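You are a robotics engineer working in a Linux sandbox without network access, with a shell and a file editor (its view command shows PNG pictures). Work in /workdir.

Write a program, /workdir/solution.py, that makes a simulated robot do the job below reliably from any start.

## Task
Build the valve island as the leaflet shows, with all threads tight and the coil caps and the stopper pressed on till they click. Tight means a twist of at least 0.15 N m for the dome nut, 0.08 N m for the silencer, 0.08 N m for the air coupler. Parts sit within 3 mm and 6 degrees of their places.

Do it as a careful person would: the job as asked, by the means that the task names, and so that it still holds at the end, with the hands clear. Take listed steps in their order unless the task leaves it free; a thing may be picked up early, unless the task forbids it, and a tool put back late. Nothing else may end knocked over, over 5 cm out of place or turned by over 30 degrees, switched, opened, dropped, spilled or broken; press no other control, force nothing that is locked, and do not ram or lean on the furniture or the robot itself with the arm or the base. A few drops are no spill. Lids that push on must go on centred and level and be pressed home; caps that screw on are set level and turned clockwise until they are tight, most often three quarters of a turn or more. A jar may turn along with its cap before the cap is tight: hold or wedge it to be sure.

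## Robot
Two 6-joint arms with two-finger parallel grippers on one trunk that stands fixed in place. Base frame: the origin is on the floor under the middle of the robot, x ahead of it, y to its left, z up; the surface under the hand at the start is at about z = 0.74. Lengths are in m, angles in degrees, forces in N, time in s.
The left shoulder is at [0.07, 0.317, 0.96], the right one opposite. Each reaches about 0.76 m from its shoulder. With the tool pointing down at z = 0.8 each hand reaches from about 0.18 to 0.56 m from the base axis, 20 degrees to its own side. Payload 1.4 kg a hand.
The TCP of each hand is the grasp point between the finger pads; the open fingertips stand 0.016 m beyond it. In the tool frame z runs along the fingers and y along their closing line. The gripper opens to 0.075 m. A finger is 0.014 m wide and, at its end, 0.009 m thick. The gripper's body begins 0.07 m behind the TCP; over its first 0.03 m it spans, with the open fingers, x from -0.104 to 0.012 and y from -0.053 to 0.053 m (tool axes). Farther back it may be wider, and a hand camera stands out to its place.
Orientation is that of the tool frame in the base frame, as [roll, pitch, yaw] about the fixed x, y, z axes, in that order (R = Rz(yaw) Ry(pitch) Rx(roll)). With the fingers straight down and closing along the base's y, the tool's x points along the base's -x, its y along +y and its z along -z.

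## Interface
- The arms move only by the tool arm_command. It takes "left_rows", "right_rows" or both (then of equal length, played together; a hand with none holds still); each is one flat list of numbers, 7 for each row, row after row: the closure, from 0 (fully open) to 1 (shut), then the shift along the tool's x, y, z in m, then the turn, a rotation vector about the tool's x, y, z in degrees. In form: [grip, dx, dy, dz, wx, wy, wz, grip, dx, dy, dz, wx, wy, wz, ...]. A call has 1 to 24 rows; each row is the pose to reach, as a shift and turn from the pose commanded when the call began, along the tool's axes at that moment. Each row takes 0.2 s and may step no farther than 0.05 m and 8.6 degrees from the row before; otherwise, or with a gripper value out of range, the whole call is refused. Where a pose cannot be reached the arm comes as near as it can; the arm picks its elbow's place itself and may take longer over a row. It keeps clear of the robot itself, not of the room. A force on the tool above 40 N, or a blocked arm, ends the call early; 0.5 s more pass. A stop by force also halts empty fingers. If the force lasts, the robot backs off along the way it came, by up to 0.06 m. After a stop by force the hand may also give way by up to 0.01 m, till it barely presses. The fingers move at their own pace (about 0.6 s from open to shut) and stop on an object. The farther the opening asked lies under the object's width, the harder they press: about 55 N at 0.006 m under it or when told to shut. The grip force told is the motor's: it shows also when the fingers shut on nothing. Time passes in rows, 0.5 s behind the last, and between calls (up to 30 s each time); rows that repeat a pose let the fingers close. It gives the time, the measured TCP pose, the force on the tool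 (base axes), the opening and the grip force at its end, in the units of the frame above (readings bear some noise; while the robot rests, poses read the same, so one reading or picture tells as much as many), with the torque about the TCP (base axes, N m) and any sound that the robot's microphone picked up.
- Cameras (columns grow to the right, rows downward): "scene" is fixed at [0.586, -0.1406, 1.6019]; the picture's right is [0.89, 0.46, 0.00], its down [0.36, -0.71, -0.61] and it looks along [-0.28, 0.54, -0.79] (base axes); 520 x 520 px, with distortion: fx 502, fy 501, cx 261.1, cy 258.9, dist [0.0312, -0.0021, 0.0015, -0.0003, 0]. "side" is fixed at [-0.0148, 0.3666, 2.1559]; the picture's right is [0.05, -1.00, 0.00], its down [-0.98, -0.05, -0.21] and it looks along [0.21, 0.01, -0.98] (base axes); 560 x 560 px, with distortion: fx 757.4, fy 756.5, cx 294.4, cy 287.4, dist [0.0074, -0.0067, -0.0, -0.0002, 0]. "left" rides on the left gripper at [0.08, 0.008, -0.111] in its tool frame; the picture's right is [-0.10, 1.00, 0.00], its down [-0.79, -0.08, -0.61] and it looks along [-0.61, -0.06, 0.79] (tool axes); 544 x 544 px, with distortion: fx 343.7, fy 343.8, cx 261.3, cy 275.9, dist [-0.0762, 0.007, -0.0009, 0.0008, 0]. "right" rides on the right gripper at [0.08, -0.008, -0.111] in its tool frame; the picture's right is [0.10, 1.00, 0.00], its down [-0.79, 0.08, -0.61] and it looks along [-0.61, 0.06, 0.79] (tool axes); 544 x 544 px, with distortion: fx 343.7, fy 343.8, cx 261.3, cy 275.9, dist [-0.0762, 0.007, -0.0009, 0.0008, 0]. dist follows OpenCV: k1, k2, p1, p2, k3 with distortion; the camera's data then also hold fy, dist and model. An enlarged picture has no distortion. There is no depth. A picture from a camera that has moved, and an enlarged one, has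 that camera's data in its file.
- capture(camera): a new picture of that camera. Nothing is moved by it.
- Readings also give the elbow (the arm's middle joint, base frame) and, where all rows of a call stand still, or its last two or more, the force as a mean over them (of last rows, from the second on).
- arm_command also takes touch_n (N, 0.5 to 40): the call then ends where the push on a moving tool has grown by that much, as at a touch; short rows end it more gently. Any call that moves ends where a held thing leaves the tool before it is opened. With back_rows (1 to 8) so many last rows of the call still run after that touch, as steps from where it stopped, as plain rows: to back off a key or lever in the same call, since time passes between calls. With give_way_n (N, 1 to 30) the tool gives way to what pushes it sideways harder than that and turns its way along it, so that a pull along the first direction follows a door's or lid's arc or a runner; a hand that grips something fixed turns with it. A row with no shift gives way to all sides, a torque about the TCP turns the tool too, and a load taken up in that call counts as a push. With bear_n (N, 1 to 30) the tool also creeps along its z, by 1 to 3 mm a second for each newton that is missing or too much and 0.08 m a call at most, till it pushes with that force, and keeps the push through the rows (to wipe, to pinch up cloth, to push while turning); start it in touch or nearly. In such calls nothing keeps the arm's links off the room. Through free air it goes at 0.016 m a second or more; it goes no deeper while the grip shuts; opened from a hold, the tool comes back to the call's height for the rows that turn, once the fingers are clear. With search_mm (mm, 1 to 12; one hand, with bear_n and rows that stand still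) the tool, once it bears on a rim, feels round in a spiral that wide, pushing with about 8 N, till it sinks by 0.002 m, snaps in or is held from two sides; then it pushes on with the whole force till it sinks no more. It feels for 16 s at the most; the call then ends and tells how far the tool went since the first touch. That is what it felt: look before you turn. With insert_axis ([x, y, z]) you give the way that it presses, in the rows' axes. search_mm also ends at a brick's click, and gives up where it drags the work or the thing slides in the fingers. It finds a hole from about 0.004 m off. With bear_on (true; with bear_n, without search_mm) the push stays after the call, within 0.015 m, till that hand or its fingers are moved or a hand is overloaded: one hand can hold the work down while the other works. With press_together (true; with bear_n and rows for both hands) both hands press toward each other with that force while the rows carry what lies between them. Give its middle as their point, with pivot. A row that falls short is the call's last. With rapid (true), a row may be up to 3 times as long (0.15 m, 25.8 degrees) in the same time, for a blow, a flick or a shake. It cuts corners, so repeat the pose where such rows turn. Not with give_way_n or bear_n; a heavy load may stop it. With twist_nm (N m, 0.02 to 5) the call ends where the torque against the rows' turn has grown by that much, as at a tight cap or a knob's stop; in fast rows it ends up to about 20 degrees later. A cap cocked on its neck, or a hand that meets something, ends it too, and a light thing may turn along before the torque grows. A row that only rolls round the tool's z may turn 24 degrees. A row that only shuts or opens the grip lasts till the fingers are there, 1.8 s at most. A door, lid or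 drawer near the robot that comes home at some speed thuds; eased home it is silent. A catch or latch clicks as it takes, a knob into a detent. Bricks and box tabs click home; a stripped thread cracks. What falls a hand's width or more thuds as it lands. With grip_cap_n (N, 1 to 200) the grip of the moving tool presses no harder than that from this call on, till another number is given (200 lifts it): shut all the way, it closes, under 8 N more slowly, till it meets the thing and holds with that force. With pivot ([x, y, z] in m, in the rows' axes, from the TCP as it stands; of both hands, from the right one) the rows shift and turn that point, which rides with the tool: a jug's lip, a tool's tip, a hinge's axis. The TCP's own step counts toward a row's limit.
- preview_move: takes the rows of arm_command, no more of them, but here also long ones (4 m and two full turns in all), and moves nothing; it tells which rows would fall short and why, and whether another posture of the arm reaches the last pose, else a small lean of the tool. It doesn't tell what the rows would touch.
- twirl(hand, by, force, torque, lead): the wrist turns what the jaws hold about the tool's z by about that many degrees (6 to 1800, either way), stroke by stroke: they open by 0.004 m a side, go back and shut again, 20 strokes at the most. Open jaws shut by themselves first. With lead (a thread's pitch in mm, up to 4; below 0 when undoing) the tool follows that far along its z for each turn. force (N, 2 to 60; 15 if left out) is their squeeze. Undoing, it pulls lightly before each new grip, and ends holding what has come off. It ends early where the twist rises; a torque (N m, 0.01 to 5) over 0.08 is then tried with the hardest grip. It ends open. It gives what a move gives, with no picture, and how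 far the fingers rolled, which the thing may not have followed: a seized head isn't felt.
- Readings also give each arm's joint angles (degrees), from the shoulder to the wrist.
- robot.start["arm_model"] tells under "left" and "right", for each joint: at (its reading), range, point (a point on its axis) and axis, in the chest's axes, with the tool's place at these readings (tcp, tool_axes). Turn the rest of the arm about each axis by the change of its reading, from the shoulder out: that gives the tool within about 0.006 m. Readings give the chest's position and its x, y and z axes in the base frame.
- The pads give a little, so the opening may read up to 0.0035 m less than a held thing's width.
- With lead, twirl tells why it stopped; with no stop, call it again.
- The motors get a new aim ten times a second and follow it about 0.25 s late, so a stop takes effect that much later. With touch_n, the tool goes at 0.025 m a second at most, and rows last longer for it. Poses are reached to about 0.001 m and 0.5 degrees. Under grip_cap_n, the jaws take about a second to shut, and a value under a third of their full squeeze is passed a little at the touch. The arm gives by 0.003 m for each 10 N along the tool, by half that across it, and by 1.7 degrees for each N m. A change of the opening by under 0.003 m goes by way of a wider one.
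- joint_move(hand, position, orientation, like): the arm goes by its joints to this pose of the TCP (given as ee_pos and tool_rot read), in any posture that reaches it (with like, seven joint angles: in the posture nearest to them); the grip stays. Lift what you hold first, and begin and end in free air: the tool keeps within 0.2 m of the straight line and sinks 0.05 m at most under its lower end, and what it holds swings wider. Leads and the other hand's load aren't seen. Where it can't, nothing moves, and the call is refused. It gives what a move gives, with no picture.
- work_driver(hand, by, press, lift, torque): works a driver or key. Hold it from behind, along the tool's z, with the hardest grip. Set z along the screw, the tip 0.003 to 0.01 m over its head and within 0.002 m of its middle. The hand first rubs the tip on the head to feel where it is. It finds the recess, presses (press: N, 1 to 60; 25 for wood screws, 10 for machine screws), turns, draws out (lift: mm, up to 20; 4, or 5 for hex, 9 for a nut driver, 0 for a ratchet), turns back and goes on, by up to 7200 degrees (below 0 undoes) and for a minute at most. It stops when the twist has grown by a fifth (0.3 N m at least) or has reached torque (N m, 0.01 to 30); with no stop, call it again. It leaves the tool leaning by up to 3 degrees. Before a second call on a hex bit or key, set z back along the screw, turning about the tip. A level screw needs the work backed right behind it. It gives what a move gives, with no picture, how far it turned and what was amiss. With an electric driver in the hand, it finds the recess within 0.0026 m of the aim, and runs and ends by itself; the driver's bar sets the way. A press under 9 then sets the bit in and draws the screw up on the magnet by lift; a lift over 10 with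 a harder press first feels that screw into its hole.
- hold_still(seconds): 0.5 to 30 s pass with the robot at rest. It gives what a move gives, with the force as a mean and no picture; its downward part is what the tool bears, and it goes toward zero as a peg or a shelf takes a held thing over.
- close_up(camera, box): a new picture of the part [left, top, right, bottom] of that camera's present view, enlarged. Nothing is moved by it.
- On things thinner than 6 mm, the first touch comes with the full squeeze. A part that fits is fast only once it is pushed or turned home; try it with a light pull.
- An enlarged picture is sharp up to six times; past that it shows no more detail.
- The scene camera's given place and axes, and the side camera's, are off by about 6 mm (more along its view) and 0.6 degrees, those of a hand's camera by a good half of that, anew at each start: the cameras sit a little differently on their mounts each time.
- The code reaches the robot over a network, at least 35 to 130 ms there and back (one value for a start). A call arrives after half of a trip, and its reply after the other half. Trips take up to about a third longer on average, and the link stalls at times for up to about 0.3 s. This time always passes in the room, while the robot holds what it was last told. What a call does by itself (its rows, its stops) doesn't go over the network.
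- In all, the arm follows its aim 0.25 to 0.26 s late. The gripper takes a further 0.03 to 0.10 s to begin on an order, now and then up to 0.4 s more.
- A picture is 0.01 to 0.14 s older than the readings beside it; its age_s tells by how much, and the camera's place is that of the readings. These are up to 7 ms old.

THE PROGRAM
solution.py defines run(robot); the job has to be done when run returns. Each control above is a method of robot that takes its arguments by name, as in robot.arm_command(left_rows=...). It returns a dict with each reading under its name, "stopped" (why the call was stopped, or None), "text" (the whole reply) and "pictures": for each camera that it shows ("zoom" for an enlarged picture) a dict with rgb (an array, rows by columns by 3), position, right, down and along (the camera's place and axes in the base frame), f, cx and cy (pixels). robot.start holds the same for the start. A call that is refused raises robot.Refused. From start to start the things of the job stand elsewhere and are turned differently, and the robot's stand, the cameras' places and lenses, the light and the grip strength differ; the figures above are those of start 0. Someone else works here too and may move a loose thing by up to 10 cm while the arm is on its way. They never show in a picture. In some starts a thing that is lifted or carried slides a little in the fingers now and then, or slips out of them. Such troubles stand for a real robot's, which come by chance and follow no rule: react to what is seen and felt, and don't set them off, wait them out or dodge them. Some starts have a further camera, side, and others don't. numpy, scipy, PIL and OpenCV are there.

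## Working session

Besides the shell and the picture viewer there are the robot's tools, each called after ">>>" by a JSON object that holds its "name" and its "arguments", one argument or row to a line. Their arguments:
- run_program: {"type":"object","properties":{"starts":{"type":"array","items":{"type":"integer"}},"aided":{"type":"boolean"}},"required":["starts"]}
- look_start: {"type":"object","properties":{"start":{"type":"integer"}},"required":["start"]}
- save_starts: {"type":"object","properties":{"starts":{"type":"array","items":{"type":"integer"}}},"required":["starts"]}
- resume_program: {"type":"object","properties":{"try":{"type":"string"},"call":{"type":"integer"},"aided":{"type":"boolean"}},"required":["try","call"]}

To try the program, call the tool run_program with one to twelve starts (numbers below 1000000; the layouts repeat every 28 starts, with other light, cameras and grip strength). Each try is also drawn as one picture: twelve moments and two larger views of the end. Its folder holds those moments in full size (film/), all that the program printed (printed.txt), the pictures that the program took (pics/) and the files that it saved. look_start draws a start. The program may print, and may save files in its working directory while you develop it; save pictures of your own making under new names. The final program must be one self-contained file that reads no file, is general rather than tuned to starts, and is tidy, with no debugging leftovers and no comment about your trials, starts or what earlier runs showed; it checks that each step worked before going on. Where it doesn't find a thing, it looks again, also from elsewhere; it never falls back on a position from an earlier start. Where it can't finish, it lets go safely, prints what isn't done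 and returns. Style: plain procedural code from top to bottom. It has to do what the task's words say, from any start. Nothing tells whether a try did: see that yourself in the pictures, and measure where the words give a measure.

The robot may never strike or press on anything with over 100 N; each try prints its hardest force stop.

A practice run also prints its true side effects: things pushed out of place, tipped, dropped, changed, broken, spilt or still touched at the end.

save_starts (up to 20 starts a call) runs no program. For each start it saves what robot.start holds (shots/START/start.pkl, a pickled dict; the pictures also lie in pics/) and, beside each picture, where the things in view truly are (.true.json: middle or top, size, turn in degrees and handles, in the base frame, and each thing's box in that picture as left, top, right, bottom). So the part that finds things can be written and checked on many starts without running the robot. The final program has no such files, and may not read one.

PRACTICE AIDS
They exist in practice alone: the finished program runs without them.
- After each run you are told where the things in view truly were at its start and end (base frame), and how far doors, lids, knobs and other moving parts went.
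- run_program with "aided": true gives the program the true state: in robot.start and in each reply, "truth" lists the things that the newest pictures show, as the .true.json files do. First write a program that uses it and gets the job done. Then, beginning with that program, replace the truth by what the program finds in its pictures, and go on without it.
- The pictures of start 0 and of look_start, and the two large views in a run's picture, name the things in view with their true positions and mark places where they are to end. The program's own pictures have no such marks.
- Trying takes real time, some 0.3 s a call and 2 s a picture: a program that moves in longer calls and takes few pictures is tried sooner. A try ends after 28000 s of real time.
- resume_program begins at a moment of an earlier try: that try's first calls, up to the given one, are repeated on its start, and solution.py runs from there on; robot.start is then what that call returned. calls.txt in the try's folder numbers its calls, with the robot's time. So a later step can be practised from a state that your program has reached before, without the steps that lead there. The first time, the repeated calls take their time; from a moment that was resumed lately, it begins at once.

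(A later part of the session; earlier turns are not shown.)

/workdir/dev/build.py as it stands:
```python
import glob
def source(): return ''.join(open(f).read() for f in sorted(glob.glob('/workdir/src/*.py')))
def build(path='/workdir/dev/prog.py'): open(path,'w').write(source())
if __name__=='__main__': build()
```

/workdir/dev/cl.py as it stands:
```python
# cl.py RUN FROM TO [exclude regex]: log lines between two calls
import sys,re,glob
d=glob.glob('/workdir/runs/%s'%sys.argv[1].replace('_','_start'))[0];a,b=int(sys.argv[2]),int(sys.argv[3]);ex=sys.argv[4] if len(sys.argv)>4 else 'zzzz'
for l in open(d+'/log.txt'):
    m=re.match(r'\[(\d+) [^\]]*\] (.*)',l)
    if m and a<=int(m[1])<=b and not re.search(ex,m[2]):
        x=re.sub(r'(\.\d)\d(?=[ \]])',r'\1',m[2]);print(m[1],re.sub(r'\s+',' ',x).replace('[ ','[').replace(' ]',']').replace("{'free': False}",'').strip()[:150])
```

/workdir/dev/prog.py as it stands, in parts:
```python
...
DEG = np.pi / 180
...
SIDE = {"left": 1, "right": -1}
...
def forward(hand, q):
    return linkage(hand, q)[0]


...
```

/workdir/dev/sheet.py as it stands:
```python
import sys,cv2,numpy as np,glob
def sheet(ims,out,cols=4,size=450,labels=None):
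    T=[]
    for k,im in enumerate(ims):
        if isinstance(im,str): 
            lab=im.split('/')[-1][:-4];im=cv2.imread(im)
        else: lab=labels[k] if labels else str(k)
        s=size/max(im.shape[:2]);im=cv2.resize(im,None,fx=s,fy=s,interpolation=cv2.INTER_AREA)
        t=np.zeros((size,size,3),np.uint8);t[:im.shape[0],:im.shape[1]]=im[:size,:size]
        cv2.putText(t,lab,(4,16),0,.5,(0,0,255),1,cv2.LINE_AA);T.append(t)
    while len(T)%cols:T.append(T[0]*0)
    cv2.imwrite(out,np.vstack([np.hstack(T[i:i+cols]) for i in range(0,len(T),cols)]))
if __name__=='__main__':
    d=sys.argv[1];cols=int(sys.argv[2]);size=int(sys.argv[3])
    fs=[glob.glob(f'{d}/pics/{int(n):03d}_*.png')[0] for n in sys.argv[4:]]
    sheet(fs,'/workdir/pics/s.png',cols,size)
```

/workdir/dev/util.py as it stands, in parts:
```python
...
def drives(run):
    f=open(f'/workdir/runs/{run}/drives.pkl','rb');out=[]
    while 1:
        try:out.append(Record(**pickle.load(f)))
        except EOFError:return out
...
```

```bash
cd /workdir; cat > dev/t.py <<'E'
from util import *
rows=[]
for d in sorted(glob.glob('/workdir/runs/032*')+glob.glob('/workdir/runs/030*')+glob.glob('/workdir/runs/029*')):
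    run=d.split('/')[-1]
    try:D=drives(run)
    except Exception as e:print(run,e);continue
    n=0;R=[]
    for b in D:
        if b.opt or any(p.any() for q,p in b.rows) or abs(b.F[2])>2.5:continue
        q=b.rows[-1][0];R.append(np.r_[q/DEG,(b.q1-q)/DEG,b.extra,SIDE[b.hand],forward(b.hand,q)[:3,3],int(run.split('start')[1])])
    R=np.array(R);rows.append(R)
    print(run,[(h,(R[:,13]==SIDE[h]).sum(),'T %.2f big %.2f'%((R[R[:,13]==SIDE[h],12]>1.15).mean(),(abs(R[R[:,13]==SIDE[h],8])>1.2).mean())) for h in SIDE if (R[:,13]==SIDE[h]).sum()>5])
R=np.vstack(rows);np.save('/tmp/R.npy',R)
for j,name,edges in ((1,'lift',range(-30,90,10)),(2,'elbow',range(20,150,10)),(3,'wrist',range(-90,90,15))):
    print(name,' '.join('%d:%d/%.2f/%.2f'%(a,m.sum(),(R[m,12]>1.15).mean(),(abs(R[m,8])>1.2).mean()) for a,b in zip(edges,edges[1:]) for m in [(R[:,j]>=a)&(R[:,j]<b)] if m.sum()>10))
E
OMP_NUM_THREADS=1 python dev/t.py
```

```text
029_start31 [('left', np.int64(72), 'T 0.03 big 0.25'), ('right', np.int64(108), 'T 0.11 big 0.62')]
029_start35 [('left', np.int64(405), 'T 0.23 big 0.18')]
029_start39 [('left', np.int64(33), 'T 0.09 big 0.09'), ('right', np.int64(125), 'T 0.08 big 0.22')]
029_start43 [('left', np.int64(384), 'T 0.29 big 0.17'), ('right', np.int64(8), 'T 0.12 big 0.25')]
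029_start44 [('left', np.int64(407), 'T 0.35 big 0.17')]
029_start52 [('left', np.int64(383), 'T 0.27 big 0.22')]
030_start29 [('left', np.int64(254), 'T 0.06 big 0.05'), ('right', np.int64(320), 'T 0.04 big 0.06')]
030_start32 [('left', np.int64(39), 'T 0.13 big 0.10'), ('right', np.int64(119), 'T 0.08 big 0.02')]
030_start33 [('left', np.int64(161), 'T 0.11 big 0.02'), ('right', np.int64(52), 'T 0.21 big 0.04')]
030_start34 [('left', np.int64(372), 'T 0.01 big 0.04'), ('right', np.int64(77), 'T 0.30 big 0.13')]
030_start37 [('left', np.int64(394), 'T 0.06 big 0.07'), ('right', np.int64(196), 'T 0.05 big 0.06')]
030_start41 [('left', np.int64(73), 'T 0.51 big 0.22'), ('right', np.int64(14), 'T 0.14 big 0.07')]
030_start47 [('left', np.int64(339), 'T 0.08 big 0.13'), ('right', np.int64(563), 'T 0.07 big 0.16')]
030_start50 [('left', np.int64(148), 'T 0.03 big 0.06'), ('right', np.int64(137), 'T 0.04 big 0.09')]
030_start59 [('left', np.int64(48), 'T 0.00 big 0.02'), ('right', np.int64(135), 'T 0.14 big 0.24')]
030_start67 [('left', np.int64(62), 'T 0.10 big 0.10'), ('right', np.int64(287), 'T 0.07 big 0.17')]
032_start56 [('left', np.int64(156), 'T 0.29 big 0.15')]
032_start58 [('left', np.int64(575), 'T 0.49 big 0.29'), ('right', np.int64(14), 'T 0.21 big 0.00')]
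032_start66 [('left', np.int64(108), 'T 0.21 big 0.19'), ('right', np.int64(103), 'T 0.12 big 0.13')]
032_start68 [('left', np.int64(45), 'T 0.11 big 0.09'), ('right', np.int64(413), 'T 0.48 big 0.26')]
032_start70 [('left', np.int64(188), 'T 0.03 big 0.05'), ('right', np.int64(50), 'T 0.06 big 0.08')]
032_start73 [('left', np.int64(858), 'T 0.19 big 0.06'), ('right', np.int64(124), 'T 0.06 big 0.04')]
032_start74 [('left', np.int64(429), 'T 0.35 big 0.17')]
032_start76 [('left', np.int64(11), 'T 0.55 big 0.45')]
032_start77 [('left', np.int64(22), 'T 0.05 big 0.14'), ('right', np.int64(481), 'T 0.14 big 0.11')]
032_start79 [('left', np.int64(69), 'T 0.12 big 0.09'), ('right', np.int64(377), 'T 0.04 big 0.03')]
032_start81 [('left', np.int64(150), 'T 0.06 big 0.03'), ('right', np.int64(291), 'T 0.02 big 0.02')]
032_start82 [('left', np.int64(109), 'T 0.07 big 0.15'), ('right', np.int64(125), 'T 0.46 big 0.11')]
lift -20:19/0.63/0.32 -10:976/0.27/0.21 0:378/0.57/0.31 10:1402/0.42/0.21 20:1473/0.33/0.15 30:1454/0.10/0.07 40:1953/0.03/0.05 50:1840/0.03/0.06 60:630/0.02/0.18 70:255/0.02/0.35
elbow 20:45/0.02/0.60 30:215/0.02/0.40 40:446/0.02/0.22 50:804/0.03/0.11 60:1167/0.03/0.06 70:1069/0.02/0.04 80:1227/0.03/0.05 90:701/0.05/0.05 100:1536/0.18/0.15 110:1104/0.32/0.15 120:1374/0.43/0.20 130:517/0.58/0.25
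wrist -45:26/0.12/0.04 -30:45/0.24/0.04 -15:109/0.21/0.07 0:343/0.12/0.08 15:1180/0.24/0.08 30:3366/0.25/0.16 45:3366/0.12/0.13 60:1859/0.12/0.14
```

```bash
cd /workdir/dev; cat ed.py | head -40; grep -n "plan_stroke\|FLATS\|TURNING_SITES\|longest_stroke" ../src/*.py rig.py
```

```text
import glob,re
def sub(old,new,count=1):
    hits=[f for f in sorted(glob.glob('/workdir/src/*.py')) if old in open(f).read()]
    assert len(hits)==1,(len(hits),old[:80])
    s=open(hits[0]).read();assert count==0 or s.count(old)==count,(s.count(old),old[:80]);open(hits[0],'w').write(s.replace(old,new))
def put(code,after=None):
    """replace a top-level function (or add it after another one)"""
    code=code.strip('\n')+'\n';name=re.match(r'def (\w+)',code).group(1)
    for f in sorted(glob.glob('/workdir/src/*.py')):
        s=open(f).read();m=re.search(r'^def %s\(.*?(?=\n\n\n\S|\Z)'%(after or name),s,re.S|re.M)
        if m:
            old=m.group(0);tail='\n' if old.endswith('\n') else ''
            new=(old.rstrip('\n')+'\n\n\n' if after else '')+code.rstrip('\n')+tail
            open(f,'w').write(s[:m.start()]+new+s[m.end():]);return
    raise Exception('no '+name)
def drop(name):
    for f in sorted(glob.glob('/workdir/src/*.py')):
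        s=open(f).read();m=re.search(r'\n\n^def %s\(.*?(?:\n(?=\n\n\S)|\Z)'%name,s,re.S|re.M)
        if m:open(f,'w').write(s[:m.start()]+s[m.end():]);return
    raise Exception('no '+name)
../src/l_mounting.py:80:    stroke = plan_stroke(cell, thing, [site((0, 0, top), 0, 0, top)], STROKE_STEP, None)
../src/l_mounting.py:124:TURNING_SITES = {"nut": [site((0, 0, 5.5), 90, 10, 3.5, 55)],
../src/l_mounting.py:127:FLATS = (10 * MM, 17 * MM)
../src/l_mounting.py:137:def longest_stroke(shut, wide, most):
../src/l_mounting.py:144:def plan_stroke(cell, thing, places, most, last_hand):
../src/l_mounting.py:151:            for k in range(0, 36, 6 if place.width in FLATS else 1):
../src/l_mounting.py:152:                merit, angle = longest_stroke(np.roll(shut, -k), np.roll(wide, -k), most)
../src/l_mounting.py:171:        if place.width in FLATS and measure_part(cell, view, thing):
../src/l_mounting.py:217:    angle = longest_stroke(*stroke_costs(cell, hand, thing, tool_pose(cell, hand), cell.arms[hand].width), 150 * DEG)[1]
../src/l_mounting.py:230:    snug, tight, pulls, sites = False, False, 0, TURNING_SITES[thing.kind]
../src/l_mounting.py:235:        stroke = plan_stroke(cell, thing, sites[::-1] if snug else sites, (80 if snug else 240) * DEG, hand)
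rig.py:112:@hook('plan_stroke')
```

```bash
cd /workdir; cat src/k_pushing.py; python dev/cl.py 032_82 195 330 'drive' | cut -c1-200 | head -70
```

```text
# ---------------------------------------------------------------- pushing a part to where it can be gripped
#
# The pusher is the end of the shut fingers or, for a longer reach, the end of the bar, held aslope.

STRANDED = 11
FAIR_PICK = 6
LIFTS = (20 * MM, 70 * MM)
FINGER_END = TIP_CORNERS * [1, 0.01, 1]
BAR_END = np.array([[89, -8, 0], [89, 8, 0]]) * MM
BAR_GRASPS = [Record(site=place, tool=grasp_at(place, side, tilt * DEG), opening=place.width, cost=4 + place.cost + abs(tilt) / 40)
              for place in (site((-x, 0, 4), 90, 16, 1, 55, x / 40) for x in (20, 45, 68)) for side in (1, -1) for tilt in (-20, 0, 20, 35, 46)]


def stranded(cell, thing):
    """Whether a part lies so that there will be no fair grasp on it."""
    columns = surroundings(cell, thing)
    return not any(grasp.cost < STRANDED for count in (1500, 12000, 40000) for hand in working_hands(cell)
                   for grasp in rough_grasps(cell, hand, thing, count, columns))


def push_ways(cell, thing):
    """The shifts that take a part, without meeting anything, toward places where it could be gripped, and what each leaves to do."""
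    lengths, place, columns = np.arange(0, 0.26, 0.015)[:, None], SITES[thing.kind][0], surroundings(cell, thing)
    ways = copies(48)[:, :3, 0] * lengths[..., None]
    ends = middle_of(thing) * [1, 1, 0] + TABLE * UP + ways
    gaps = gap_to(obstacles(cell, [thing]), apply(thing.pose, body_balls(thing.kind)[:, :3]) + ways[:, :, None]).min(-1)
    x, y, _ = np.moveaxis(apply(inverse(cell.bench), ends), -1, 0)
    free = np.logical_and.accumulate((gaps > min(gaps[0, 0] - MM, 6 * MM)) & (abs(x) < 0.52) & (y > -0.14)
                                     & (ends[..., 0] > min(ends[0, 0, 0] - MM, 0.18)))
    grasps = copies(12)[:, None] @ np.array([grasp_at(place, 1, tilt * DEG) for tilt in (-28, -10, 15, 32, 46)])
    tools = np.array([pose(p=end) @ grasps for end in ends[free]]).reshape(-1, 4, 4)
    costs = np.full(free.shape, 20.0)
    for hand in working_hands(cell):
        costs[free] = np.minimum(costs[free], 2 * pose_costs(cell, hand, tools, place.width + 12 * MM, columns).reshape(-1, 60).min(1))
    costs[1:] = (costs[1:] + costs[:-1]) / 2
    left = np.minimum.accumulate((np.where(costs < 12, costs, np.inf) + lengths / 0.01)[::-1])[::-1] - lengths / 0.01
    good = free & (lengths > 0.025) & (lengths < 0.125) & (left < np.inf)
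    return Record(ways=ways[good], costs=(left + lengths / 0.06)[good])


def lifted_off(poses, load, height):
    """Tool poses drawn up from those of a push; a held bar is also drawn back along itself."""
    if not len(load):
        return backed_off(poses, height + 15 * MM)
    poses, outward = poses.copy(), poses[..., :3, :3] @ load[norm(load).argmax(), :3]
    poses[..., :3, 3] += height * UP - 35 * MM * outward / norm(outward)[..., None]
    return poses


def strew_pushes(random, thing, pushes, grip, count):
    """Random tool poses at which pushes begin and end, with the fingers or, if grip gives its pose in the tool frame, with the bar."""
    k = random.integers(len(pushes.ways), size=count)
    ahead, askew = pushes.ways[k] / norm(pushes.ways[k])[:, None], random.normal(0, 12, count) * DEG
    headings = np.arctan2(ahead[:, 1], ahead[:, 0]) + askew + random.integers(4, size=count) * np.pi / 2
    angles = np.c_[headings, random.uniform([-55, -20], [35, 20], (count, 2)) * DEG]
    R = Rotation.from_euler("ZYX", angles).as_matrix() @ FINGERS_DOWN
    corners, middle = apply(thing.pose, MODELS[thing.kind].corners), middle_of(thing)
    height, run_up = np.ptp(corners[:, 2]), random.uniform(8 * MM, 22 * MM, count)
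    end = FINGER_END if grip is None else apply(grip, BAR_END)
    places = middle + ahead * (((corners - middle) @ ahead.T).min(0) - 9 * MM - run_up)[:, None] - R @ end.mean(0)
    costs = pushes.costs[k] + 6 * abs(np.sin(2 * askew)) + 2 * abs(angles[:, 2])
    if grip is not None:
        along = R @ grip[:3, 0]
        slope, forward = -along[:, 2], (along * ahead).sum(1)
        places += along * (np.minimum(10 * MM, 0.4 * height / np.maximum(slope, 0.01)) * (forward < 0.7))[:, None]
        costs += np.where((slope > 0.07) & (slope < 0.7) & (forward > -0.35), 4 * slope, np.inf)
    places[:, 2] = corners[:, 2].min() + min(0.6 * height - 7 * MM, MM) - (R[:, 2] @ end.T).min(1)
    starts, stops = np.tile(np.eye(4), (2, count, 1, 1))
    starts[:, :3, :3] = stops[:, :3, :3] = R
    starts[:, :3, 3], stops[:, :3, 3] = places, places + pushes.ways[k] + ahead * run_up[:, None]
    return starts, stops, costs, pushes.ways[k]


def best_push(cell, hand, thing, pushes, grip, count):
    """The best of some random pushes, judged by the postures and by the narrowest gap on the way."""
    starts, stops, costs, ways = strew_pushes(cell.random, thing, pushes, grip, count)
    columns = obstacles(cell, [thing] + ([] if grip is None else loose_parts(cell, "bar")))
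    with_part, opening = np.vstack([columns, columns_of(thing)]), 0 if grip is None else 16 * MM
    load = np.zeros((0, 4)) if grip is None else np.c_[apply(grip, body_balls("bar")[:, :3]), body_balls("bar")[:, 3]]
    for poses, near in ((starts, with_part), (stops, columns)):
        good = np.isfinite(costs)
        costs[good] += pose_costs(cell, hand, poses[good], opening, near, 70 * MM)
    stages = [(lifted_off(starts, load, height), with_part) for height in LIFTS] + [(starts, with_part)]
    stages += [(lifted_off(stops, load, height), columns) for height in LIFTS]
    gaps = np.where(np.isfinite(costs), 1.0, 0)
    for poses, near in stages + [(starts + (stops - starts) * share, columns) for share in np.linspace(1, 0.1, 10)]:
        good = gaps > 3 * MM
        gaps[good] = np.minimum(gaps[good], clearance(near, poses[good], np.vstack([load, hand_balls(opening)])))
    costs += np.where(gaps > 3 * MM, 25 * np.exp(-abs(gaps) / (5 * MM)), np.inf)
    best = costs.argmin()
    return Record(cost=costs[best], gap=gaps[best], hand=hand, start=starts[best], stop=stops[best], load=load, way=ways[best], pick=None)


def picking_costs(cell, hand, grasp, poses, columns):
    """What a grasp costs on the bar at each of some poses."""
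    tools = poses.reshape(-1, 4, 4) @ grasp.tool
    return np.minimum(pose_costs(cell, hand, tools, grasp.opening + 10 * MM, columns) + repeat_costs(cell, tools), 30)


def plan_push(cell, thing, pushes):
    """The best push for a part; pick is the plan by which the bar has to be taken for it, if any."""
    plans = [best_push(cell, hand, thing, pushes, None, 4000) for hand in working_hands(cell)]
    for bar in loose_parts(cell, "bar"):
        columns, starts = obstacles(cell, [bar]), bar.pose @ copies(2)
        spots = free_spots(cell, "bar", columns).reshape(-1, 4, 4)
        spots = spots[clearance(columns, spots, body_balls("bar")) > 12 * MM]
        for hand, grasp in itertools.product(working_hands(cell), BAR_GRASPS):
            costs = picking_costs(cell, hand, grasp, np.vstack([starts, spots]), columns) + FAIR_PICK * (np.arange(len(spots) + 2) > 1)
            if costs.min() < 2 * FAIR_PICK:
                push = best_push(cell, hand, thing, pushes, inverse(grasp.tool), 15000)
                push.cost += grasp.cost + costs.min()
                push.pick = Record(cost=costs[:2].min(), hand=hand, thing=bar, grasp=grasp, start=starts[costs[:2].argmin()])
                plans.append(push)
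    return min(plans, key=lambda plan: plan.cost)


def take_bar(cell, pick):
    """Takes the bar as planned for a push, and tells whether it did; one that lies badly for that is only laid better."""
    if pick.cost < FAIR_PICK:
        return take(cell, pick)
    onward = functools.partial(picking_costs, cell, pick.hand, pick.grasp)
    plan = plan_relay(cell, pick.thing, onward)
    if plan.cost == np.inf:
        raise RuntimeError("no grasp is open on the bar")
    if take(cell, plan):
        put_aside(cell, pick.thing, onward)
    return False


def sweep(cell, push, held):
    """Brings the pusher down behind a part, moves it slowly along the table, and lifts it off; tells whether the way there was clear."""
    hand, postures = push.hand, []
    low, high = (lifted_off(push.start, push.load, height) for height in LIFTS)
    goal = joints_for(cell, hand, high)
    if gaps_along(cell, hand, route(cell, hand, goal, held), obstacles(cell, held)).min() < 2 * MM:
        return False
    travel(cell, hand, goal, None if held else MM, held)
    measure_manifold(cell, shoot(cell, hand))
    glide(cell, hand, [low])
    stops = [tool_pose(cell, hand), push.start, push.stop] + [lifted_off(push.stop, push.load, height) for height in LIFTS]
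    for start, end in zip(stops, stops[1:]):
        postures += straight(cell, hand, start, end, paced(norm((end - start)[:3, 3]), 4 * MM, 8 * MM, 3 * MM))
    loosen_manifold(cell, 3 * MM)
    drive(cell, hand, [row(q) for q in postures + postures[-1:]])
    return True


def look_closer(cell, thing):
    """Measures a loose part with a hand's camera; one that is not there is struck off, and False is given."""
    view = look_at(cell, middle_of(thing), (0.2, 0.38))
    if view is None:
        return True
    follow(cell, thing)
    if not measure_part(cell, view_part(cell, view.hand, thing, 0.02), thing):
        take_stock(cell, view)
    return any(thing is other for other in cell.things)


def push_part(cell, thing):
    """Pushes a part once toward a place where it can be gripped, and finds it again; gives False if no push is open."""
    pushes = push_ways(cell, thing)
    push = plan_push(cell, thing, pushes) if len(pushes.ways) and thing.kind != "bar" else Record(cost=np.inf)
    if push.cost == np.inf:
        return False
    if not look_closer(cell, thing):
        return True
    pushes, held = push_ways(cell, thing), [] if push.pick is None else [push.pick.thing]
    if not len(pushes.ways) or held and not take_bar(cell, push.pick):
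        return True
    for attempt in range(3):
        push = best_push(cell, push.hand, thing, pushes, held_pose(cell) if held else None, 60000)
        if push.cost < np.inf and sweep(cell, push, held):
            thing.pose = moved(thing.pose, push.way)
            break
    if held:
        put_aside(cell, held[0])
    cell.things, cell.handled = others_than(cell, thing), thing
    if gap_to(columns_of(cell.things[0]), middle_of(thing)) < 0.15:
        regain_manifold(cell)
    search(cell, survey(cell), lambda: shortfall(cell, thing.kind) <= 0, 6)
    return True
197 measure 70 work OK q 0.8 sup 594 strain 1.7 moved [1.0 0.4 -0.2] [0.0 -0.1 -0.0]
198 measure 71 work FAIL q 0.7 sup 992 strain 47.4 moved [0. 0. 0.] [0. 0. 0.]
198 measure 72 gasket OK q 0.7 sup 268 strain 0.2 moved [0.0 0.0 -0.1] [-0.0 -0.1 -0.0]
198 seat off [-2.3 0.7 34.0] [-0.5 3.2 0.0] F [-1.9 0.3 0.2] M [0.0 -0.0 0.0] w 47.6
200 measure 73 work OK q 0.7 sup 903 strain 3.0 moved [0.1 0.2 -0.3] [0.0 -0.0 0.0]
200 measure 74 gasket OK q 0.7 sup 275 strain 0.2 moved [0.0 0.0 -0.0] [-0.0 -0.1 -0.]
200 seat off [-1.6 -0.0 23.8] [-0.0 1.3 -0.0] F [-0.8 -0.2 1.4] M [0.0 0. 0.0] w 47.6
202 measure 75 work OK q 0.6 sup 712 strain 1.4 moved [0.2 -0.5 -0.2] [0. -0.0 0.0]
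202 measure 76 gasket OK q 0.8 sup 273 strain 0.1 moved [0.0 0.0 -0.0] [0.0 0.0 0.0]
202 seat off [-0.0 0.2 7.7] [-0.0 0.0 0.] F [-0.3 0.4 1.1] M [0.0 -0.0 0.0] w 47.6
202 ENTERED gasket tries 1 off [0. 0.2 7.7] [-0.0 0.0 -0.] F [-0.3 0.4 1.1] M [0.0 -0.0 0.0] w 47.6
207 measure 77 work OK q 0.8 sup 611 strain 0.4 moved [0.6 -0.0 -0.0] [-0.0 -0.0 -0.2]
208 measure 78 gasket OK q 0.8 sup 163 strain 0.4 moved [-0.0 0.6 0.0] [-0.3 -0.0 -0.1]
208 CHECK gasket [0.0 -0.5 0.] [0.3 0.0 -0.1] manifold [2.0 -1.2 -1.5]
208 DONE gasket
208 WORK valve [-46. -12.]
208 plan valve left cost 5.7 w 22 tilt 35 valve [545. 85. 0.] up [-0. -0. 1.]
210 measure 79 valve OK q 0.7 sup 205 strain 1.7 moved [3.4 -0.8 0.7] [0.1 0.0 0.7]
212 measure 80 valve OK q 0.7 sup 257 strain 1.6 moved [-0.2 -0.0 -0.6] [-0.1 -0.0 -0.1]
214 shut valve from 28.0 to 21.5 (22.0) site in tool [-1.1 -1.4 11.0]
216 measure 81 valve OK q 0.7 sup 182 strain 1.5 moved [0.0 0.4 0.0] [-0.0 -0.5 -0.2]
218 measure 82 work OK q 0.7 sup 783 strain 2.0 moved [-0.7 0.0 -0.6] [-0.0 -0.0 0.0]
219 measure 83 work FAIL q 0.7 sup 592 strain 56.7 moved [0. 0. 0.] [0. 0. 0.]
219 measure 84 valve FAIL q 0.3 sup 82 strain -1.0 moved [0. 0. 0.] [0. 0. 0.]
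219 measure 85 valve OK q 0.6 sup 154 strain 11.1 moved [-0.0 -1.3 -4.8] [-4.3 0.1 0.1]
219 seat off [0.5 -4.1 25.4] [-6.1 1.4 1.4] F [0.5 -0.4 0.5] M [0.0 0. 0.0] w 21.2
221 measure 86 work OK q 0.7 sup 668 strain 1.0 moved [-0.5 0.5 0.5] [0.1 0.0 0.0]
221 measure 87 valve OK q 0.6 sup 151 strain 0.2 moved [-0.0 0.1 -0.0] [0.0 0.0 0.0]
221 seat off [1.1 -1.5 14.3] [-1.0 0.4 0.7] F [-1.6 0. 0.1] M [0.0 -0.0 0.0] w 21.2
223 measure 88 work OK q 0.7 sup 695 strain 1.8 moved [0.5 0.0 0.0] [0.0 -0.0 -0.]
223 measure 89 valve OK q 0.7 sup 164 strain 0.2 moved [0.0 0.0 -0.0] [-0.0 -0.1 -0.0]
223 seat off [0.2 0.3 4.6] [-0.6 -0.3 -0.1] F [-1.1 0. 0.] M [0.0 0.0 0.] w 21.2
223 ENTERED valve tries 1 off [0.2 0.1 4.7] [-0.7 -0.3 -0.0] F [-1.1 0. 0.] M [0.0 0.0 0.] w 21.2
228 measure 90 work OK q 0.7 sup 626 strain 0.5 moved [0.8 -0.0 -0.3] [-0.0 -0.0 0.0]
229 measure 91 valve OK q 0.7 sup 143 strain 2.6 moved [-0.1 -0.7 1.1] [-1.9 -1.1 -0.8]
229 CHECK valve [-0.1 -0.3 0.9] [-1.8 -1.1 -0.8] manifold [2.6 -0.6 -1.5]
229 DONE valve
229 WORK valve [0. -12.]
229 plan valve left cost 14.9 w 9 tilt 58 relay askew 0 valve [743. 134. -0.] up [-0. -0. 1.]
232 measure 92 valve OK q 0.7 sup 225 strain 2.3 moved [1.0 -5.1 0.1] [-0.2 -0.1 0.4]
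234 measure 93 valve OK q 0.7 sup 351 strain 2.0 moved [-0.0 0.0 1.0] [-0.1 -0.0 -0.2]
236 shut valve from 33.1 to 7.8 (8.7) site in tool [-1.0 -1.3 6.8]
238 measure 94 valve FAIL q 0.0 sup 19 strain -1.0 moved [0. 0. 0.] [0. 0. 0.]
238 measure 95 valve FAIL q 0.1 sup 18 strain -1.0 moved [0. 0. 0.] [0. 0. 0.]
238 measure 96 valve FAIL q 0.1 sup 45 strain -1.0 moved [0. 0. 0.] [0. 0. 0.]
238 MISHAP RuntimeError('the valve is not in the fingers as it was') in ['fetch', 'take', 'find_in_hand']
238 RECOVER
250 STOCK 9 None gone [] new [] missing {'valve': 1}
250 WORK valve [0. -12.]
250 plan valve left cost 15.3 w 22 tilt 57 relay askew 19 valve [787. 327. -0.] up [0. -0. 1.]
253 measure 97 valve OK q 0.7 sup 254 strain 3.1 moved [-3.9 -1.7 -1.8] [-0.2 0.1 0.2]
255 measure 98 valve OK q 0.7 sup 173 strain 2.7 moved [1.3 0.0 0.1] [-0.0 -0.0 -0.1]
257 shut valve from 51.4 to 20.9 (22.0) site in tool [-2.6 -0.6 13.3]
259 measure 99 valve OK q 0.7 sup 118 strain 3.0 moved [0.3 1.4 3.0] [-1.4 -0.9 -0.3]
259 release cost 3.9 [331. -24.] lean 0 up 1.0
262 measure 100 valve OK q 0.7 sup 128 strain 0.8 moved [0.0 0.1 -0.1] [-0.2 0.0 0.1]
265 WORK valve [0. -12.]
265 plan valve left cost 1.0 w 22 tilt 12 valve [333. -27. 0.] up [0. 0. 1.]
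267 measure 101 valve OK q 0.8 sup 188 strain 3.6 moved [0.5 0.3 1.2] [0.3 -0.1 -0.0]
269 measure 102 valve OK q 0.8 sup 322 strain 1.3 moved [-0.1 0.7 0.1] [0.1 -0.1 -0.0]
271 shut valve from 45.8 to 21.4 (22.0) site in tool [-0.1 -0.5 8.9]
273 measure 103 valve OK q 0.7 sup 210 strain 1.3 moved [0.0 -0.1 0.5] [-0.6 -0.2 -0.1]
275 measure 104 work OK q 0.6 sup 827 strain 1.2 moved [-0.7 -0.9 -0.7] [-0.1 -0.0 0.1]
276 measure 105 work OK q 0.7 sup 722 strain 13.3 moved [-0.0 0.0 0.4] [0.0 -0.0 0.0]
276 measure 106 valve OK q 0.7 sup 197 strain 0.2 moved [0.0 -0.0 -0.] [0.1 -0.0 -0.0]
276 seat off [0.0 -1.4 30.2] [-0.7 2.4 0.6] F [-0.8 -0.7 0.3] M [0.0 0.0 0.0] w 21.4
278 measure 107 work OK q 0.7 sup 772 strain 0.3 moved [0.0 -0.2 -0.0] [-0.0 0.0 -0.0]
278 measure 108 valve OK q 0.7 sup 183 strain 0.2 moved [-0. -0.0 0.0] [-0.0 -0.0 -0.0]
278 seat off [0.5 0.4 17.6] [-0.4 1.1 0.0] F [-0.2 -0.6 0.6] M [0.0 0.0 0.0] w 21.4
280 measure 109 work OK q 0.7 sup 762 strain 1.0 moved [-0.4 -0.6 -0.2] [-0.0 -0.0 0.0]
```

```bash
cd /workdir; python dev/cl.py 032_82 229 250 | cut -c1-200; python dev/cl.py 032_82 287 577 'drive|OK' | cut -c1-210 | head -70; python - <<'E'
import cv2,numpy as np,glob
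d='runs/032_start82/m/'
ims=[cv2.imread(glob.glob(d+'%03d_*.jpg'%n)[0]) for n in [92,93,94]]
cv2.imwrite('/tmp/a.png',np.hstack(ims))
E
```

```text
229 measure 91 valve OK q 0.7 sup 143 strain 2.6 moved [-0.1 -0.7 1.1] [-1.9 -1.1 -0.8]
229 CHECK valve [-0.1 -0.3 0.9] [-1.8 -1.1 -0.8] manifold [2.6 -0.6 -1.5]
229 DONE valve
229 WORK valve [0. -12.]
229 plan valve left cost 14.9 w 9 tilt 58 relay askew 0 valve [743. 134. -0.] up [-0. -0. 1.]
230 drive left 8 err [-0. -2.0 2.4] dq [-0.2 -0.3 0.2 -0.2 0.4 0.4] F [-2.9 1. 0.4] Mz 0.0 w 33.1 z 129.3
231 drive left 13 err [1.5 -2.5 5.9] dq [-0.1 1.2 -3.5 1.7 0.0 0.4] F [0.8 -0.3 -0.4] Mz 0.0 w 33.1 z 85.5
232 measure 92 valve OK q 0.7 sup 225 strain 2.3 moved [1.0 -5.1 0.1] [-0.2 -0.1 0.4]
233 drive left 7 err [-0.7 -0.7 0.0] dq [-0.1 -1.0 2.1 -1.2 0.1 -0.0] F [2.4 -0.7 -0.3] Mz 0.0 w 33.1 z 57.4
234 measure 93 valve OK q 0.7 sup 351 strain 2.0 moved [-0.0 0.0 1.0] [-0.1 -0.0 -0.2]
235 drive left 4 err [1.8 -0.0 -0.0] dq [-0.0 0.4 -0.7 -0.1 0.1 -0.1] F [-1.4 -0.4 -0.2] Mz 0.0 w 33.1 z 45.5
236 shut valve from 33.1 to 7.8 (8.7) site in tool [-1.0 -1.3 6.8]
237 drive left 4 err [-3.4 0.1 0.3] dq [0.0 -2.1 4.1 -1.4 -0.3 0.0] F [3.5 -0.9 -0.4] Mz 0.0 w 0.0 z 84.6
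238 measure 94 valve FAIL q 0.0 sup 19 strain -1.0 moved [0. 0. 0.] [0. 0. 0.]
238 measure 95 valve FAIL q 0.1 sup 18 strain -1.0 moved [0. 0. 0.] [0. 0. 0.]
238 measure 96 valve FAIL q 0.1 sup 45 strain -1.0 moved [0. 0. 0.] [0. 0. 0.]
238 MISHAP RuntimeError('the valve is not in the fingers as it was') in ['fetch', 'take', 'find_in_hand']
238 RECOVER
241 drive left 29 err [0.3 0.1 0.7] dq [0. -0.5 0.3 -0.4 -0.1 0.1] F [0.4 1.3 0.9] Mz -0.0 w 10.1 z 269.2
250 STOCK 9 None gone [] new [] missing {'valve': 1}
250 WORK valve [0. -12.]
250 plan valve left cost 15.3 w 22 tilt 57 relay askew 19 valve [787. 327. -0.] up [0. -0. 1.]
296 STOCK 10 None gone [] new [] missing {'valve': 1}
299 STOCK 11 left gone [] new [] missing {'valve': 1}
301 STOCK 12 left gone [] new [] missing {'valve': 1}
304 STOCK 13 right gone [] new [] missing {'valve': 1}
306 STOCK 14 right gone [] new ['valve [735. 135. -0.] up [-0. -0. 1.]'] missing {}
306 plan valve left cost 13.8 w 9 tilt 59 relay askew 0 valve [735. 135. -0.] up [-0. -0. 1.]
315 shut valve from 33.3 to 7.9 (8.7) site in tool [-1.1 1.2 8.1]
317 release cost 6.3 [310. 40.] lean 10 up 1.0
323 WORK valve [46. -12.]
323 plan valve left cost 5.0 w 22 tilt 35 valve [321. 41. 0.] up [0. 0. 1.]
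326 measure 117 valve FAIL q 0.2 sup 43 strain -1.0 moved [0. 0. 0.] [0. 0. 0.]
327 STOCK 15 left gone [] new [] missing {'valve': 1}
327 WORK valve [46. -12.]
337 STOCK 16 None gone [] new [] missing {'valve': 1}
339 STOCK 17 left gone [] new [] missing {'valve': 1}
341 STOCK 18 left gone [] new [] missing {'valve': 1}
345 STOCK 19 right gone [] new [] missing {'valve': 1}
347 STOCK 20 right gone [] new ['valve [329. 24. 11.] up [-1. -0. 0.]'] missing {}
347 plan valve right cost 15.5 w 9 tilt 18 relay askew 0 valve [329. 24. 11.] up [-1. -0. 0.]
353 shut valve from 29.6 to 7.9 (8.7) site in tool [0.0 -1.6 9.9]
355 release cost 9.5 [255. -118.] lean 26 up 1.0
361 WORK valve [46. -12.]
361 plan valve left cost 3.4 w 22 tilt 35 valve [255. -117. 0.] up [0. 0. 1.]
365 measure 122 valve FAIL q 0.2 sup 54 strain -1.0 moved [0. 0. 0.] [0. 0. 0.]
366 STOCK 21 left gone ['cap [204. -105. -0.] up [0. -0. 1.]'] new ['valve [249. -106. 11.] up [-1. 0.0 0.]', 'cap [183. -108. 0.] up [-0. -0. 1.]'] missi
366 WORK valve [46. -12.]
366 plan valve right cost 14.5 w 30 tilt 3 relay askew 0 valve [249. -106. 11.] up [-1. 0.0 0.]
378 shut valve from 41.7 to 29.6 (30.0) site in tool [-10.4 3.5 6.5]
380 release cost 27.1 [328. -173.] lean 90 up 0.0
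385 WORK valve [46. -12.]
385 plan valve right cost 13.6 w 30 tilt 0 relay askew 0 valve [329. -172. 11.] up [-1. 0. 0.]
391 shut valve from 54.6 to 29.2 (30.0) site in tool [0.5 0.3 9.5]
393 release cost 9.5 [255. -118.] lean 26 up 1.0
398 WORK valve [46. -12.]
398 plan valve left cost 5.7 w 22 tilt 35 valve [256. -114. 0.] up [0. 0. 1.]
403 measure 131 valve FAIL q 0.3 sup 102 strain -1.0 moved [0. 0. 0.] [0. 0. 0.]
404 STOCK 22 left gone ['cap [183. -108. 0.] up [-0. -0. 1.]'] new ['valve [253. -119. 12.] up [-1. 0.0 0.]', 'cap [183. -107. 0.] up [-0. -0. 1.]'] missi
404 WORK valve [46. -12.]
404 plan valve right cost 14.0 w 30 tilt 0 relay askew 0 valve [253. -119. 12.] up [-1. 0.0 0.]
412 shut valve from 48.1 to 29.3 (30.0) site in tool [0.3 -0.4 10.7]
414 release cost 9.5 [255. -118.] lean 26 up 1.0
419 WORK valve [46. -12.]
419 plan valve right cost 5.2 w 22 tilt 8 relay askew 0 valve [257. -115. 0.] up [0. 0. 1.]
421 measure 136 valve FAIL q 0.2 sup 62 strain -1.0 moved [0. 0. 0.] [0. 0. 0.]
422 STOCK 23 right gone [] new ['valve [255. -115. 11.] up [-1. 0. 0.]'] missing {}
422 WORK valve [46. -12.]
422 plan valve right cost 14.8 w 30 tilt 1 relay askew 0 valve [255. -115. 11.] up [-1. 0. 0.]
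428 shut valve from 48.3 to 29.1 (30.0) site in tool [-0.7 -0.9 11.8]
430 release cost 9.3 [255. -118.] lean 26 up 1.0
435 WORK valve [46. -12.]
435 plan valve right cost 7.4 w 22 tilt 7 relay askew 0 valve [257. -117. 0.] up [0. 0. 1.]
437 measure 141 valve FAIL q 0.2 sup 55 strain -1.0 moved [0. 0. 0.] [0. 0. 0.]
438 STOCK 24 right gone [] new ['valve [256. -117. 11.] up [-1. 0. -0.]'] missing {}
438 WORK valve [46. -12.]
438 plan valve right cost 16.1 w 30 tilt 0 relay askew 0 valve [256. -117. 11.] up [-1. 0. -0.]
444 shut valve from 47.8 to 29.1 (30.0) site in tool [1.3 0.2 12.8]
446 release cost 9.5 [255. -118.] lean 26 up 1.0
451 WORK valve [46. -12.]
451 plan valve left cost 8.0 w 22 tilt 35 valve [258. -115. 0.] up [0. 0. 1.]
456 measure 146 valve FAIL q 0.3 sup 84 strain -1.0 moved [0. 0. 0.] [0. 0. 0.]
457 STOCK 25 left gone ['cap [237. -173. -0.] up [0. 0. 1.]'] new ['cap [236. -189. 9.] up [0. 1. -0.]'] missing {'valve': 1}
457 WORK valve [46. -12.]
468 STOCK 26 None gone [] new ['valve [261. -114. 11.] up [-1. 0. -0.]'] missing {}
468 plan valve right cost 16.4 w 30 tilt 0 relay askew 0 valve [261. -114. 11.] up [-1. 0. -0.]
478 shut valve from 48.4 to 29.3 (30.0) site in tool [-11.5 3.1 4.6]
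480 release cost 27.0 [328. -173.] lean 90 up 0.0
485 WORK valve [46. -12.]
485 plan valve right cost 13.5 w 30 tilt 0 relay askew 0 valve [329. -173. 11.] up [-1. 0. 0.]
491 shut valve from 53.9 to 29.5 (30.0) site in tool [-2.4 -1.8 10.8]
493 release cost 9.9 [255. -118.] lean 26 up 1.0
```

View /tmp/a.png

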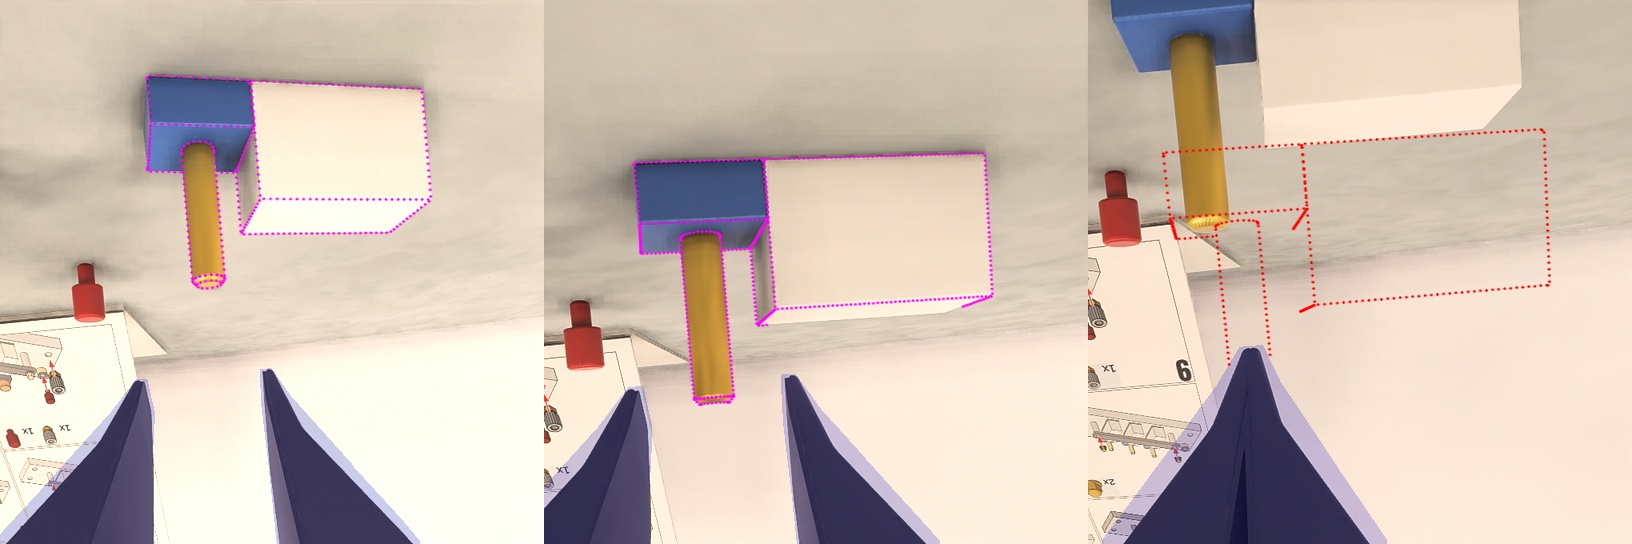

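```bash
cd /workdir; python dev/cl.py 032_82 311 366 'STOCK' | cut -c1-160; python - <<'E'
import cv2,numpy as np,glob
d='runs/032_start82/m/'
ims=[cv2.resize(cv2.imread(glob.glob(d+'%03d_*.jpg'%n)[0]),(400,400),interpolation=cv2.INTER_AREA) for n in [115,116,117,119,120,121,128,129]]
cv2.imwrite('/tmp/a.png',np.vstack([np.hstack(ims[:4]),np.hstack(ims[4:])]))
E
```

```text
311 drive left 7 err [0.2 -0.7 1.4] dq [-0.0 -0.1 -0.0 0.0 0.1 -0.0] F [-3.6 0.2 1.] Mz 0.0 w 33.3 z 61.5
312 measure 114 valve OK q 0.7 sup 352 strain 2.5 moved [0.1 0.6 0.3] [0. -0.1 -0.2]
313 drive left 5 err [-2.0 -0.7 -4.1] dq [-0.0 0.3 -0.0 0.4 0.0 -0.0] F [-4. 0. 1.] Mz 0.0 w 33.3 z 44.1
314 drive left 4 err [-0.8 0.3 -1.9] dq [0.0 0.2 -0.2 0.3 -0. -0.0] F [1.6 -0.7 -0.8] Mz 0.0 w 33.3 z 46.0
315 shut valve from 33.3 to 7.9 (8.7) site in tool [-1.1 1.2 8.1]
316 drive left 4 err [-4.4 0.6 -13.5] dq [0.0 1.0 0.0 0.5 -0.0 -0.] F [2.4 -1.3 -2.9] Mz 0.0 w 7.9 z 67.8
317 measure 115 valve OK q 0.7 sup 298 strain 0.9 moved [0.5 0.0 0.5] [-0.0 -0.3 0.2]
317 release cost 6.3 [310. 40.] lean 10 up 1.0
319 drive left 34 err [5.5 -0.2 4.5] dq [0.0 -0.3 0.2 -0.6 1.9 0.0] F [0.6 0.7 3.5] Mz -0.0 w 7.9 z 72.9
320 measure 116 valve OK q 0.7 sup 321 strain 0.4 moved [0.3 0.0 -0.0] [0.0 -0.2 -0.1]
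321 drive left 7 err [6.7 -0.9 25.2] dq [-0.6 -2.1 -0.7 2.4 4.2 -0.4] F [-2.8 -0.7 11.3] Mz 0.0 w 7.9 z 71.5
323 drive left 4 err [5.6 -0.9 2.2] dq [0.2 -0.0 -0.1 -0.7 1.1 0.0] F [0.2 0.7 -0.1] Mz -0.0 w 24.8 z 98.7
323 WORK valve [46. -12.]
323 plan valve left cost 5.0 w 22 tilt 35 valve [321. 41. 0.] up [0. 0. 1.]
325 drive left 27 err [-1.2 0.5 -1.5] dq [-0.3 -0.1 1.0 -1.4 0.5 -0.1] F [-0.2 -0.2 0.8] Mz 0.0 w 30.6 z 71.5
326 measure 117 valve FAIL q 0.2 sup 43 strain -1.0 moved [0. 0. 0.] [0. 0. 0.]
327 WORK valve [46. -12.]
328 drive left 20 err [-3.1 0.5 -5.4] dq [1.3 0.5 0.8 -0.8 -1.1 -0.7] F [0.1 0.9 -0.1] Mz -0.0 w 30.6 z 262.6
338 drive left 24 err [-2.2 0.9 1.4] dq [-0.2 -0.7 0.7 -0.1 0.3 0.2] F [-1.3 2.3 -0.1] Mz -0.0 w 75.0 z 172.0 T
340 drive left 9 err [2.4 -3.4 1.5] dq [-0.4 0.6 -1.4 0.5 0.1 0.2] F [-2.9 0.2 0.] Mz 0.0 w 75.0 z 173.7
342 drive left 20 err [-0. -0.6 -2.7] dq [0.4 -0.3 0.9 -0.7 -0.5 0.3] F [-0.6 1. 0.7] Mz 0.0 w 75.0 z 265.6
344 drive right 25 err [2.6 -5.2 7.5] dq [-0.8 -0.4 -0.8 0.8 0.3 0.9] F [0.5 -1.1 0.7] Mz 0.0 w 75.1 z 127.5
346 drive right 7 err [-0.5 -3.6 0.9] dq [-0.3 -0.2 0.1 0.5 -0.0 0.3] F [1.9 0.2 -0.5] Mz -0.0 w 75.1 z 159.4
347 plan valve right cost 15.5 w 9 tilt 18 relay askew 0 valve [329. 24. 11.] up [-1. -0. 0.]
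348 drive right 18 err [0.5 1.4 1.4] dq [0.0 -0.0 -0.2 0.0 -0.0 -0.1] F [-0.7 -0.4 0.6] Mz 0.0 w 29.6 z 54.6
349 measure 118 valve OK q 0.7 sup 211 strain 1.9 moved [0.2 -1.2 -3.3] [0.0 0.1 -0.2]
350 drive right 6 err [-0.9 0.1 -0.0] dq [0.0 0.0 -0.1 0.3 0.0 -0.0] F [0.3 -0.3 0.1] Mz 0.0 w 29.6 z 30.3
351 measure 119 valve OK q 0.7 sup 387 strain 0.4 moved [0.2 0.0 0.5] [-0.0 -0.0 -0.0]
352 drive right 5 err [0.2 0.8 5.7] dq [0.1 -0.7 -0.4 1.3 -0.0 0.1] F [-0.3 -1.6 7.6] Mz 0.0 w 29.6 z 21.1
353 shut valve from 29.6 to 7.9 (8.7) site in tool [0.0 -1.6 9.9]
354 drive right 4 err [-1.2 -1.7 -1.6] dq [-0.0 0.1 0.2 0.0 -0.0 0.1] F [0.6 -0.1 -1.6] Mz 0.0 w 7.9 z 52.9
355 measure 120 valve OK q 0.8 sup 202 strain 6.1 moved [-1.2 -0.6 -0.3] [-0.7 0.6 -1.1]
355 release cost 9.5 [255. -118.] lean 26 up 1.0
357 drive right 24 err [2.1 0.3 -1.3] dq [0.0 0.6 -0.6 0.1 -0.0 0.0] F [-0.5 0.2 0.1] Mz -0.0 w 7.9 z 70.2
358 measure 121 valve OK q 0.8 sup 215 strain 2.5 moved [0.2 0.0 -0.2] [0.0 -0.5 -0.2]
359 drive right 6 err [-0.0 0.6 1.7] dq [0.0 -0.2 -0.1 0.6 0.2 -0.0] F [0. -1.5 3.2] Mz -0.0 w 7.9 z 51.6
361 drive right 4 err [2.1 -0.0 2.3] dq [-0.1 -0.4 -0.3 0.4 0.1 0.6] F [0.6 0.5 -0.3] Mz -0.0 w 24.9 z 78.9 T
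361 WORK valve [46. -12.]
361 plan valve left cost 3.4 w 22 tilt 35 valve [255. -117. 0.] up [0. 0. 1.]
362 drive right 18 err [-3.5 -0.5 0.5] dq [-0.7 0.3 -0.4 0.2 -0. 0.6] F [0.7 0. -0.6] Mz -0.0 w 24.9 z 266.5 T
364 drive left 38 err [1.4 -1.3 0.3] dq [-0.0 0.3 -0.8 0.4 0.3 -0.2] F [-0.9 -1.1 0.7] Mz 0.0 w 45.8 z 73.4
365 measure 122 valve FAIL q 0.2 sup 54 strain -1.0 moved [0. 0. 0.] [0. 0. 0.]
366 WORK valve [46. -12.]
366 plan valve right cost 14.5 w 30 tilt 3 relay askew 0 valve [249. -106. 11.] up [-1. 0.0 0.]
```

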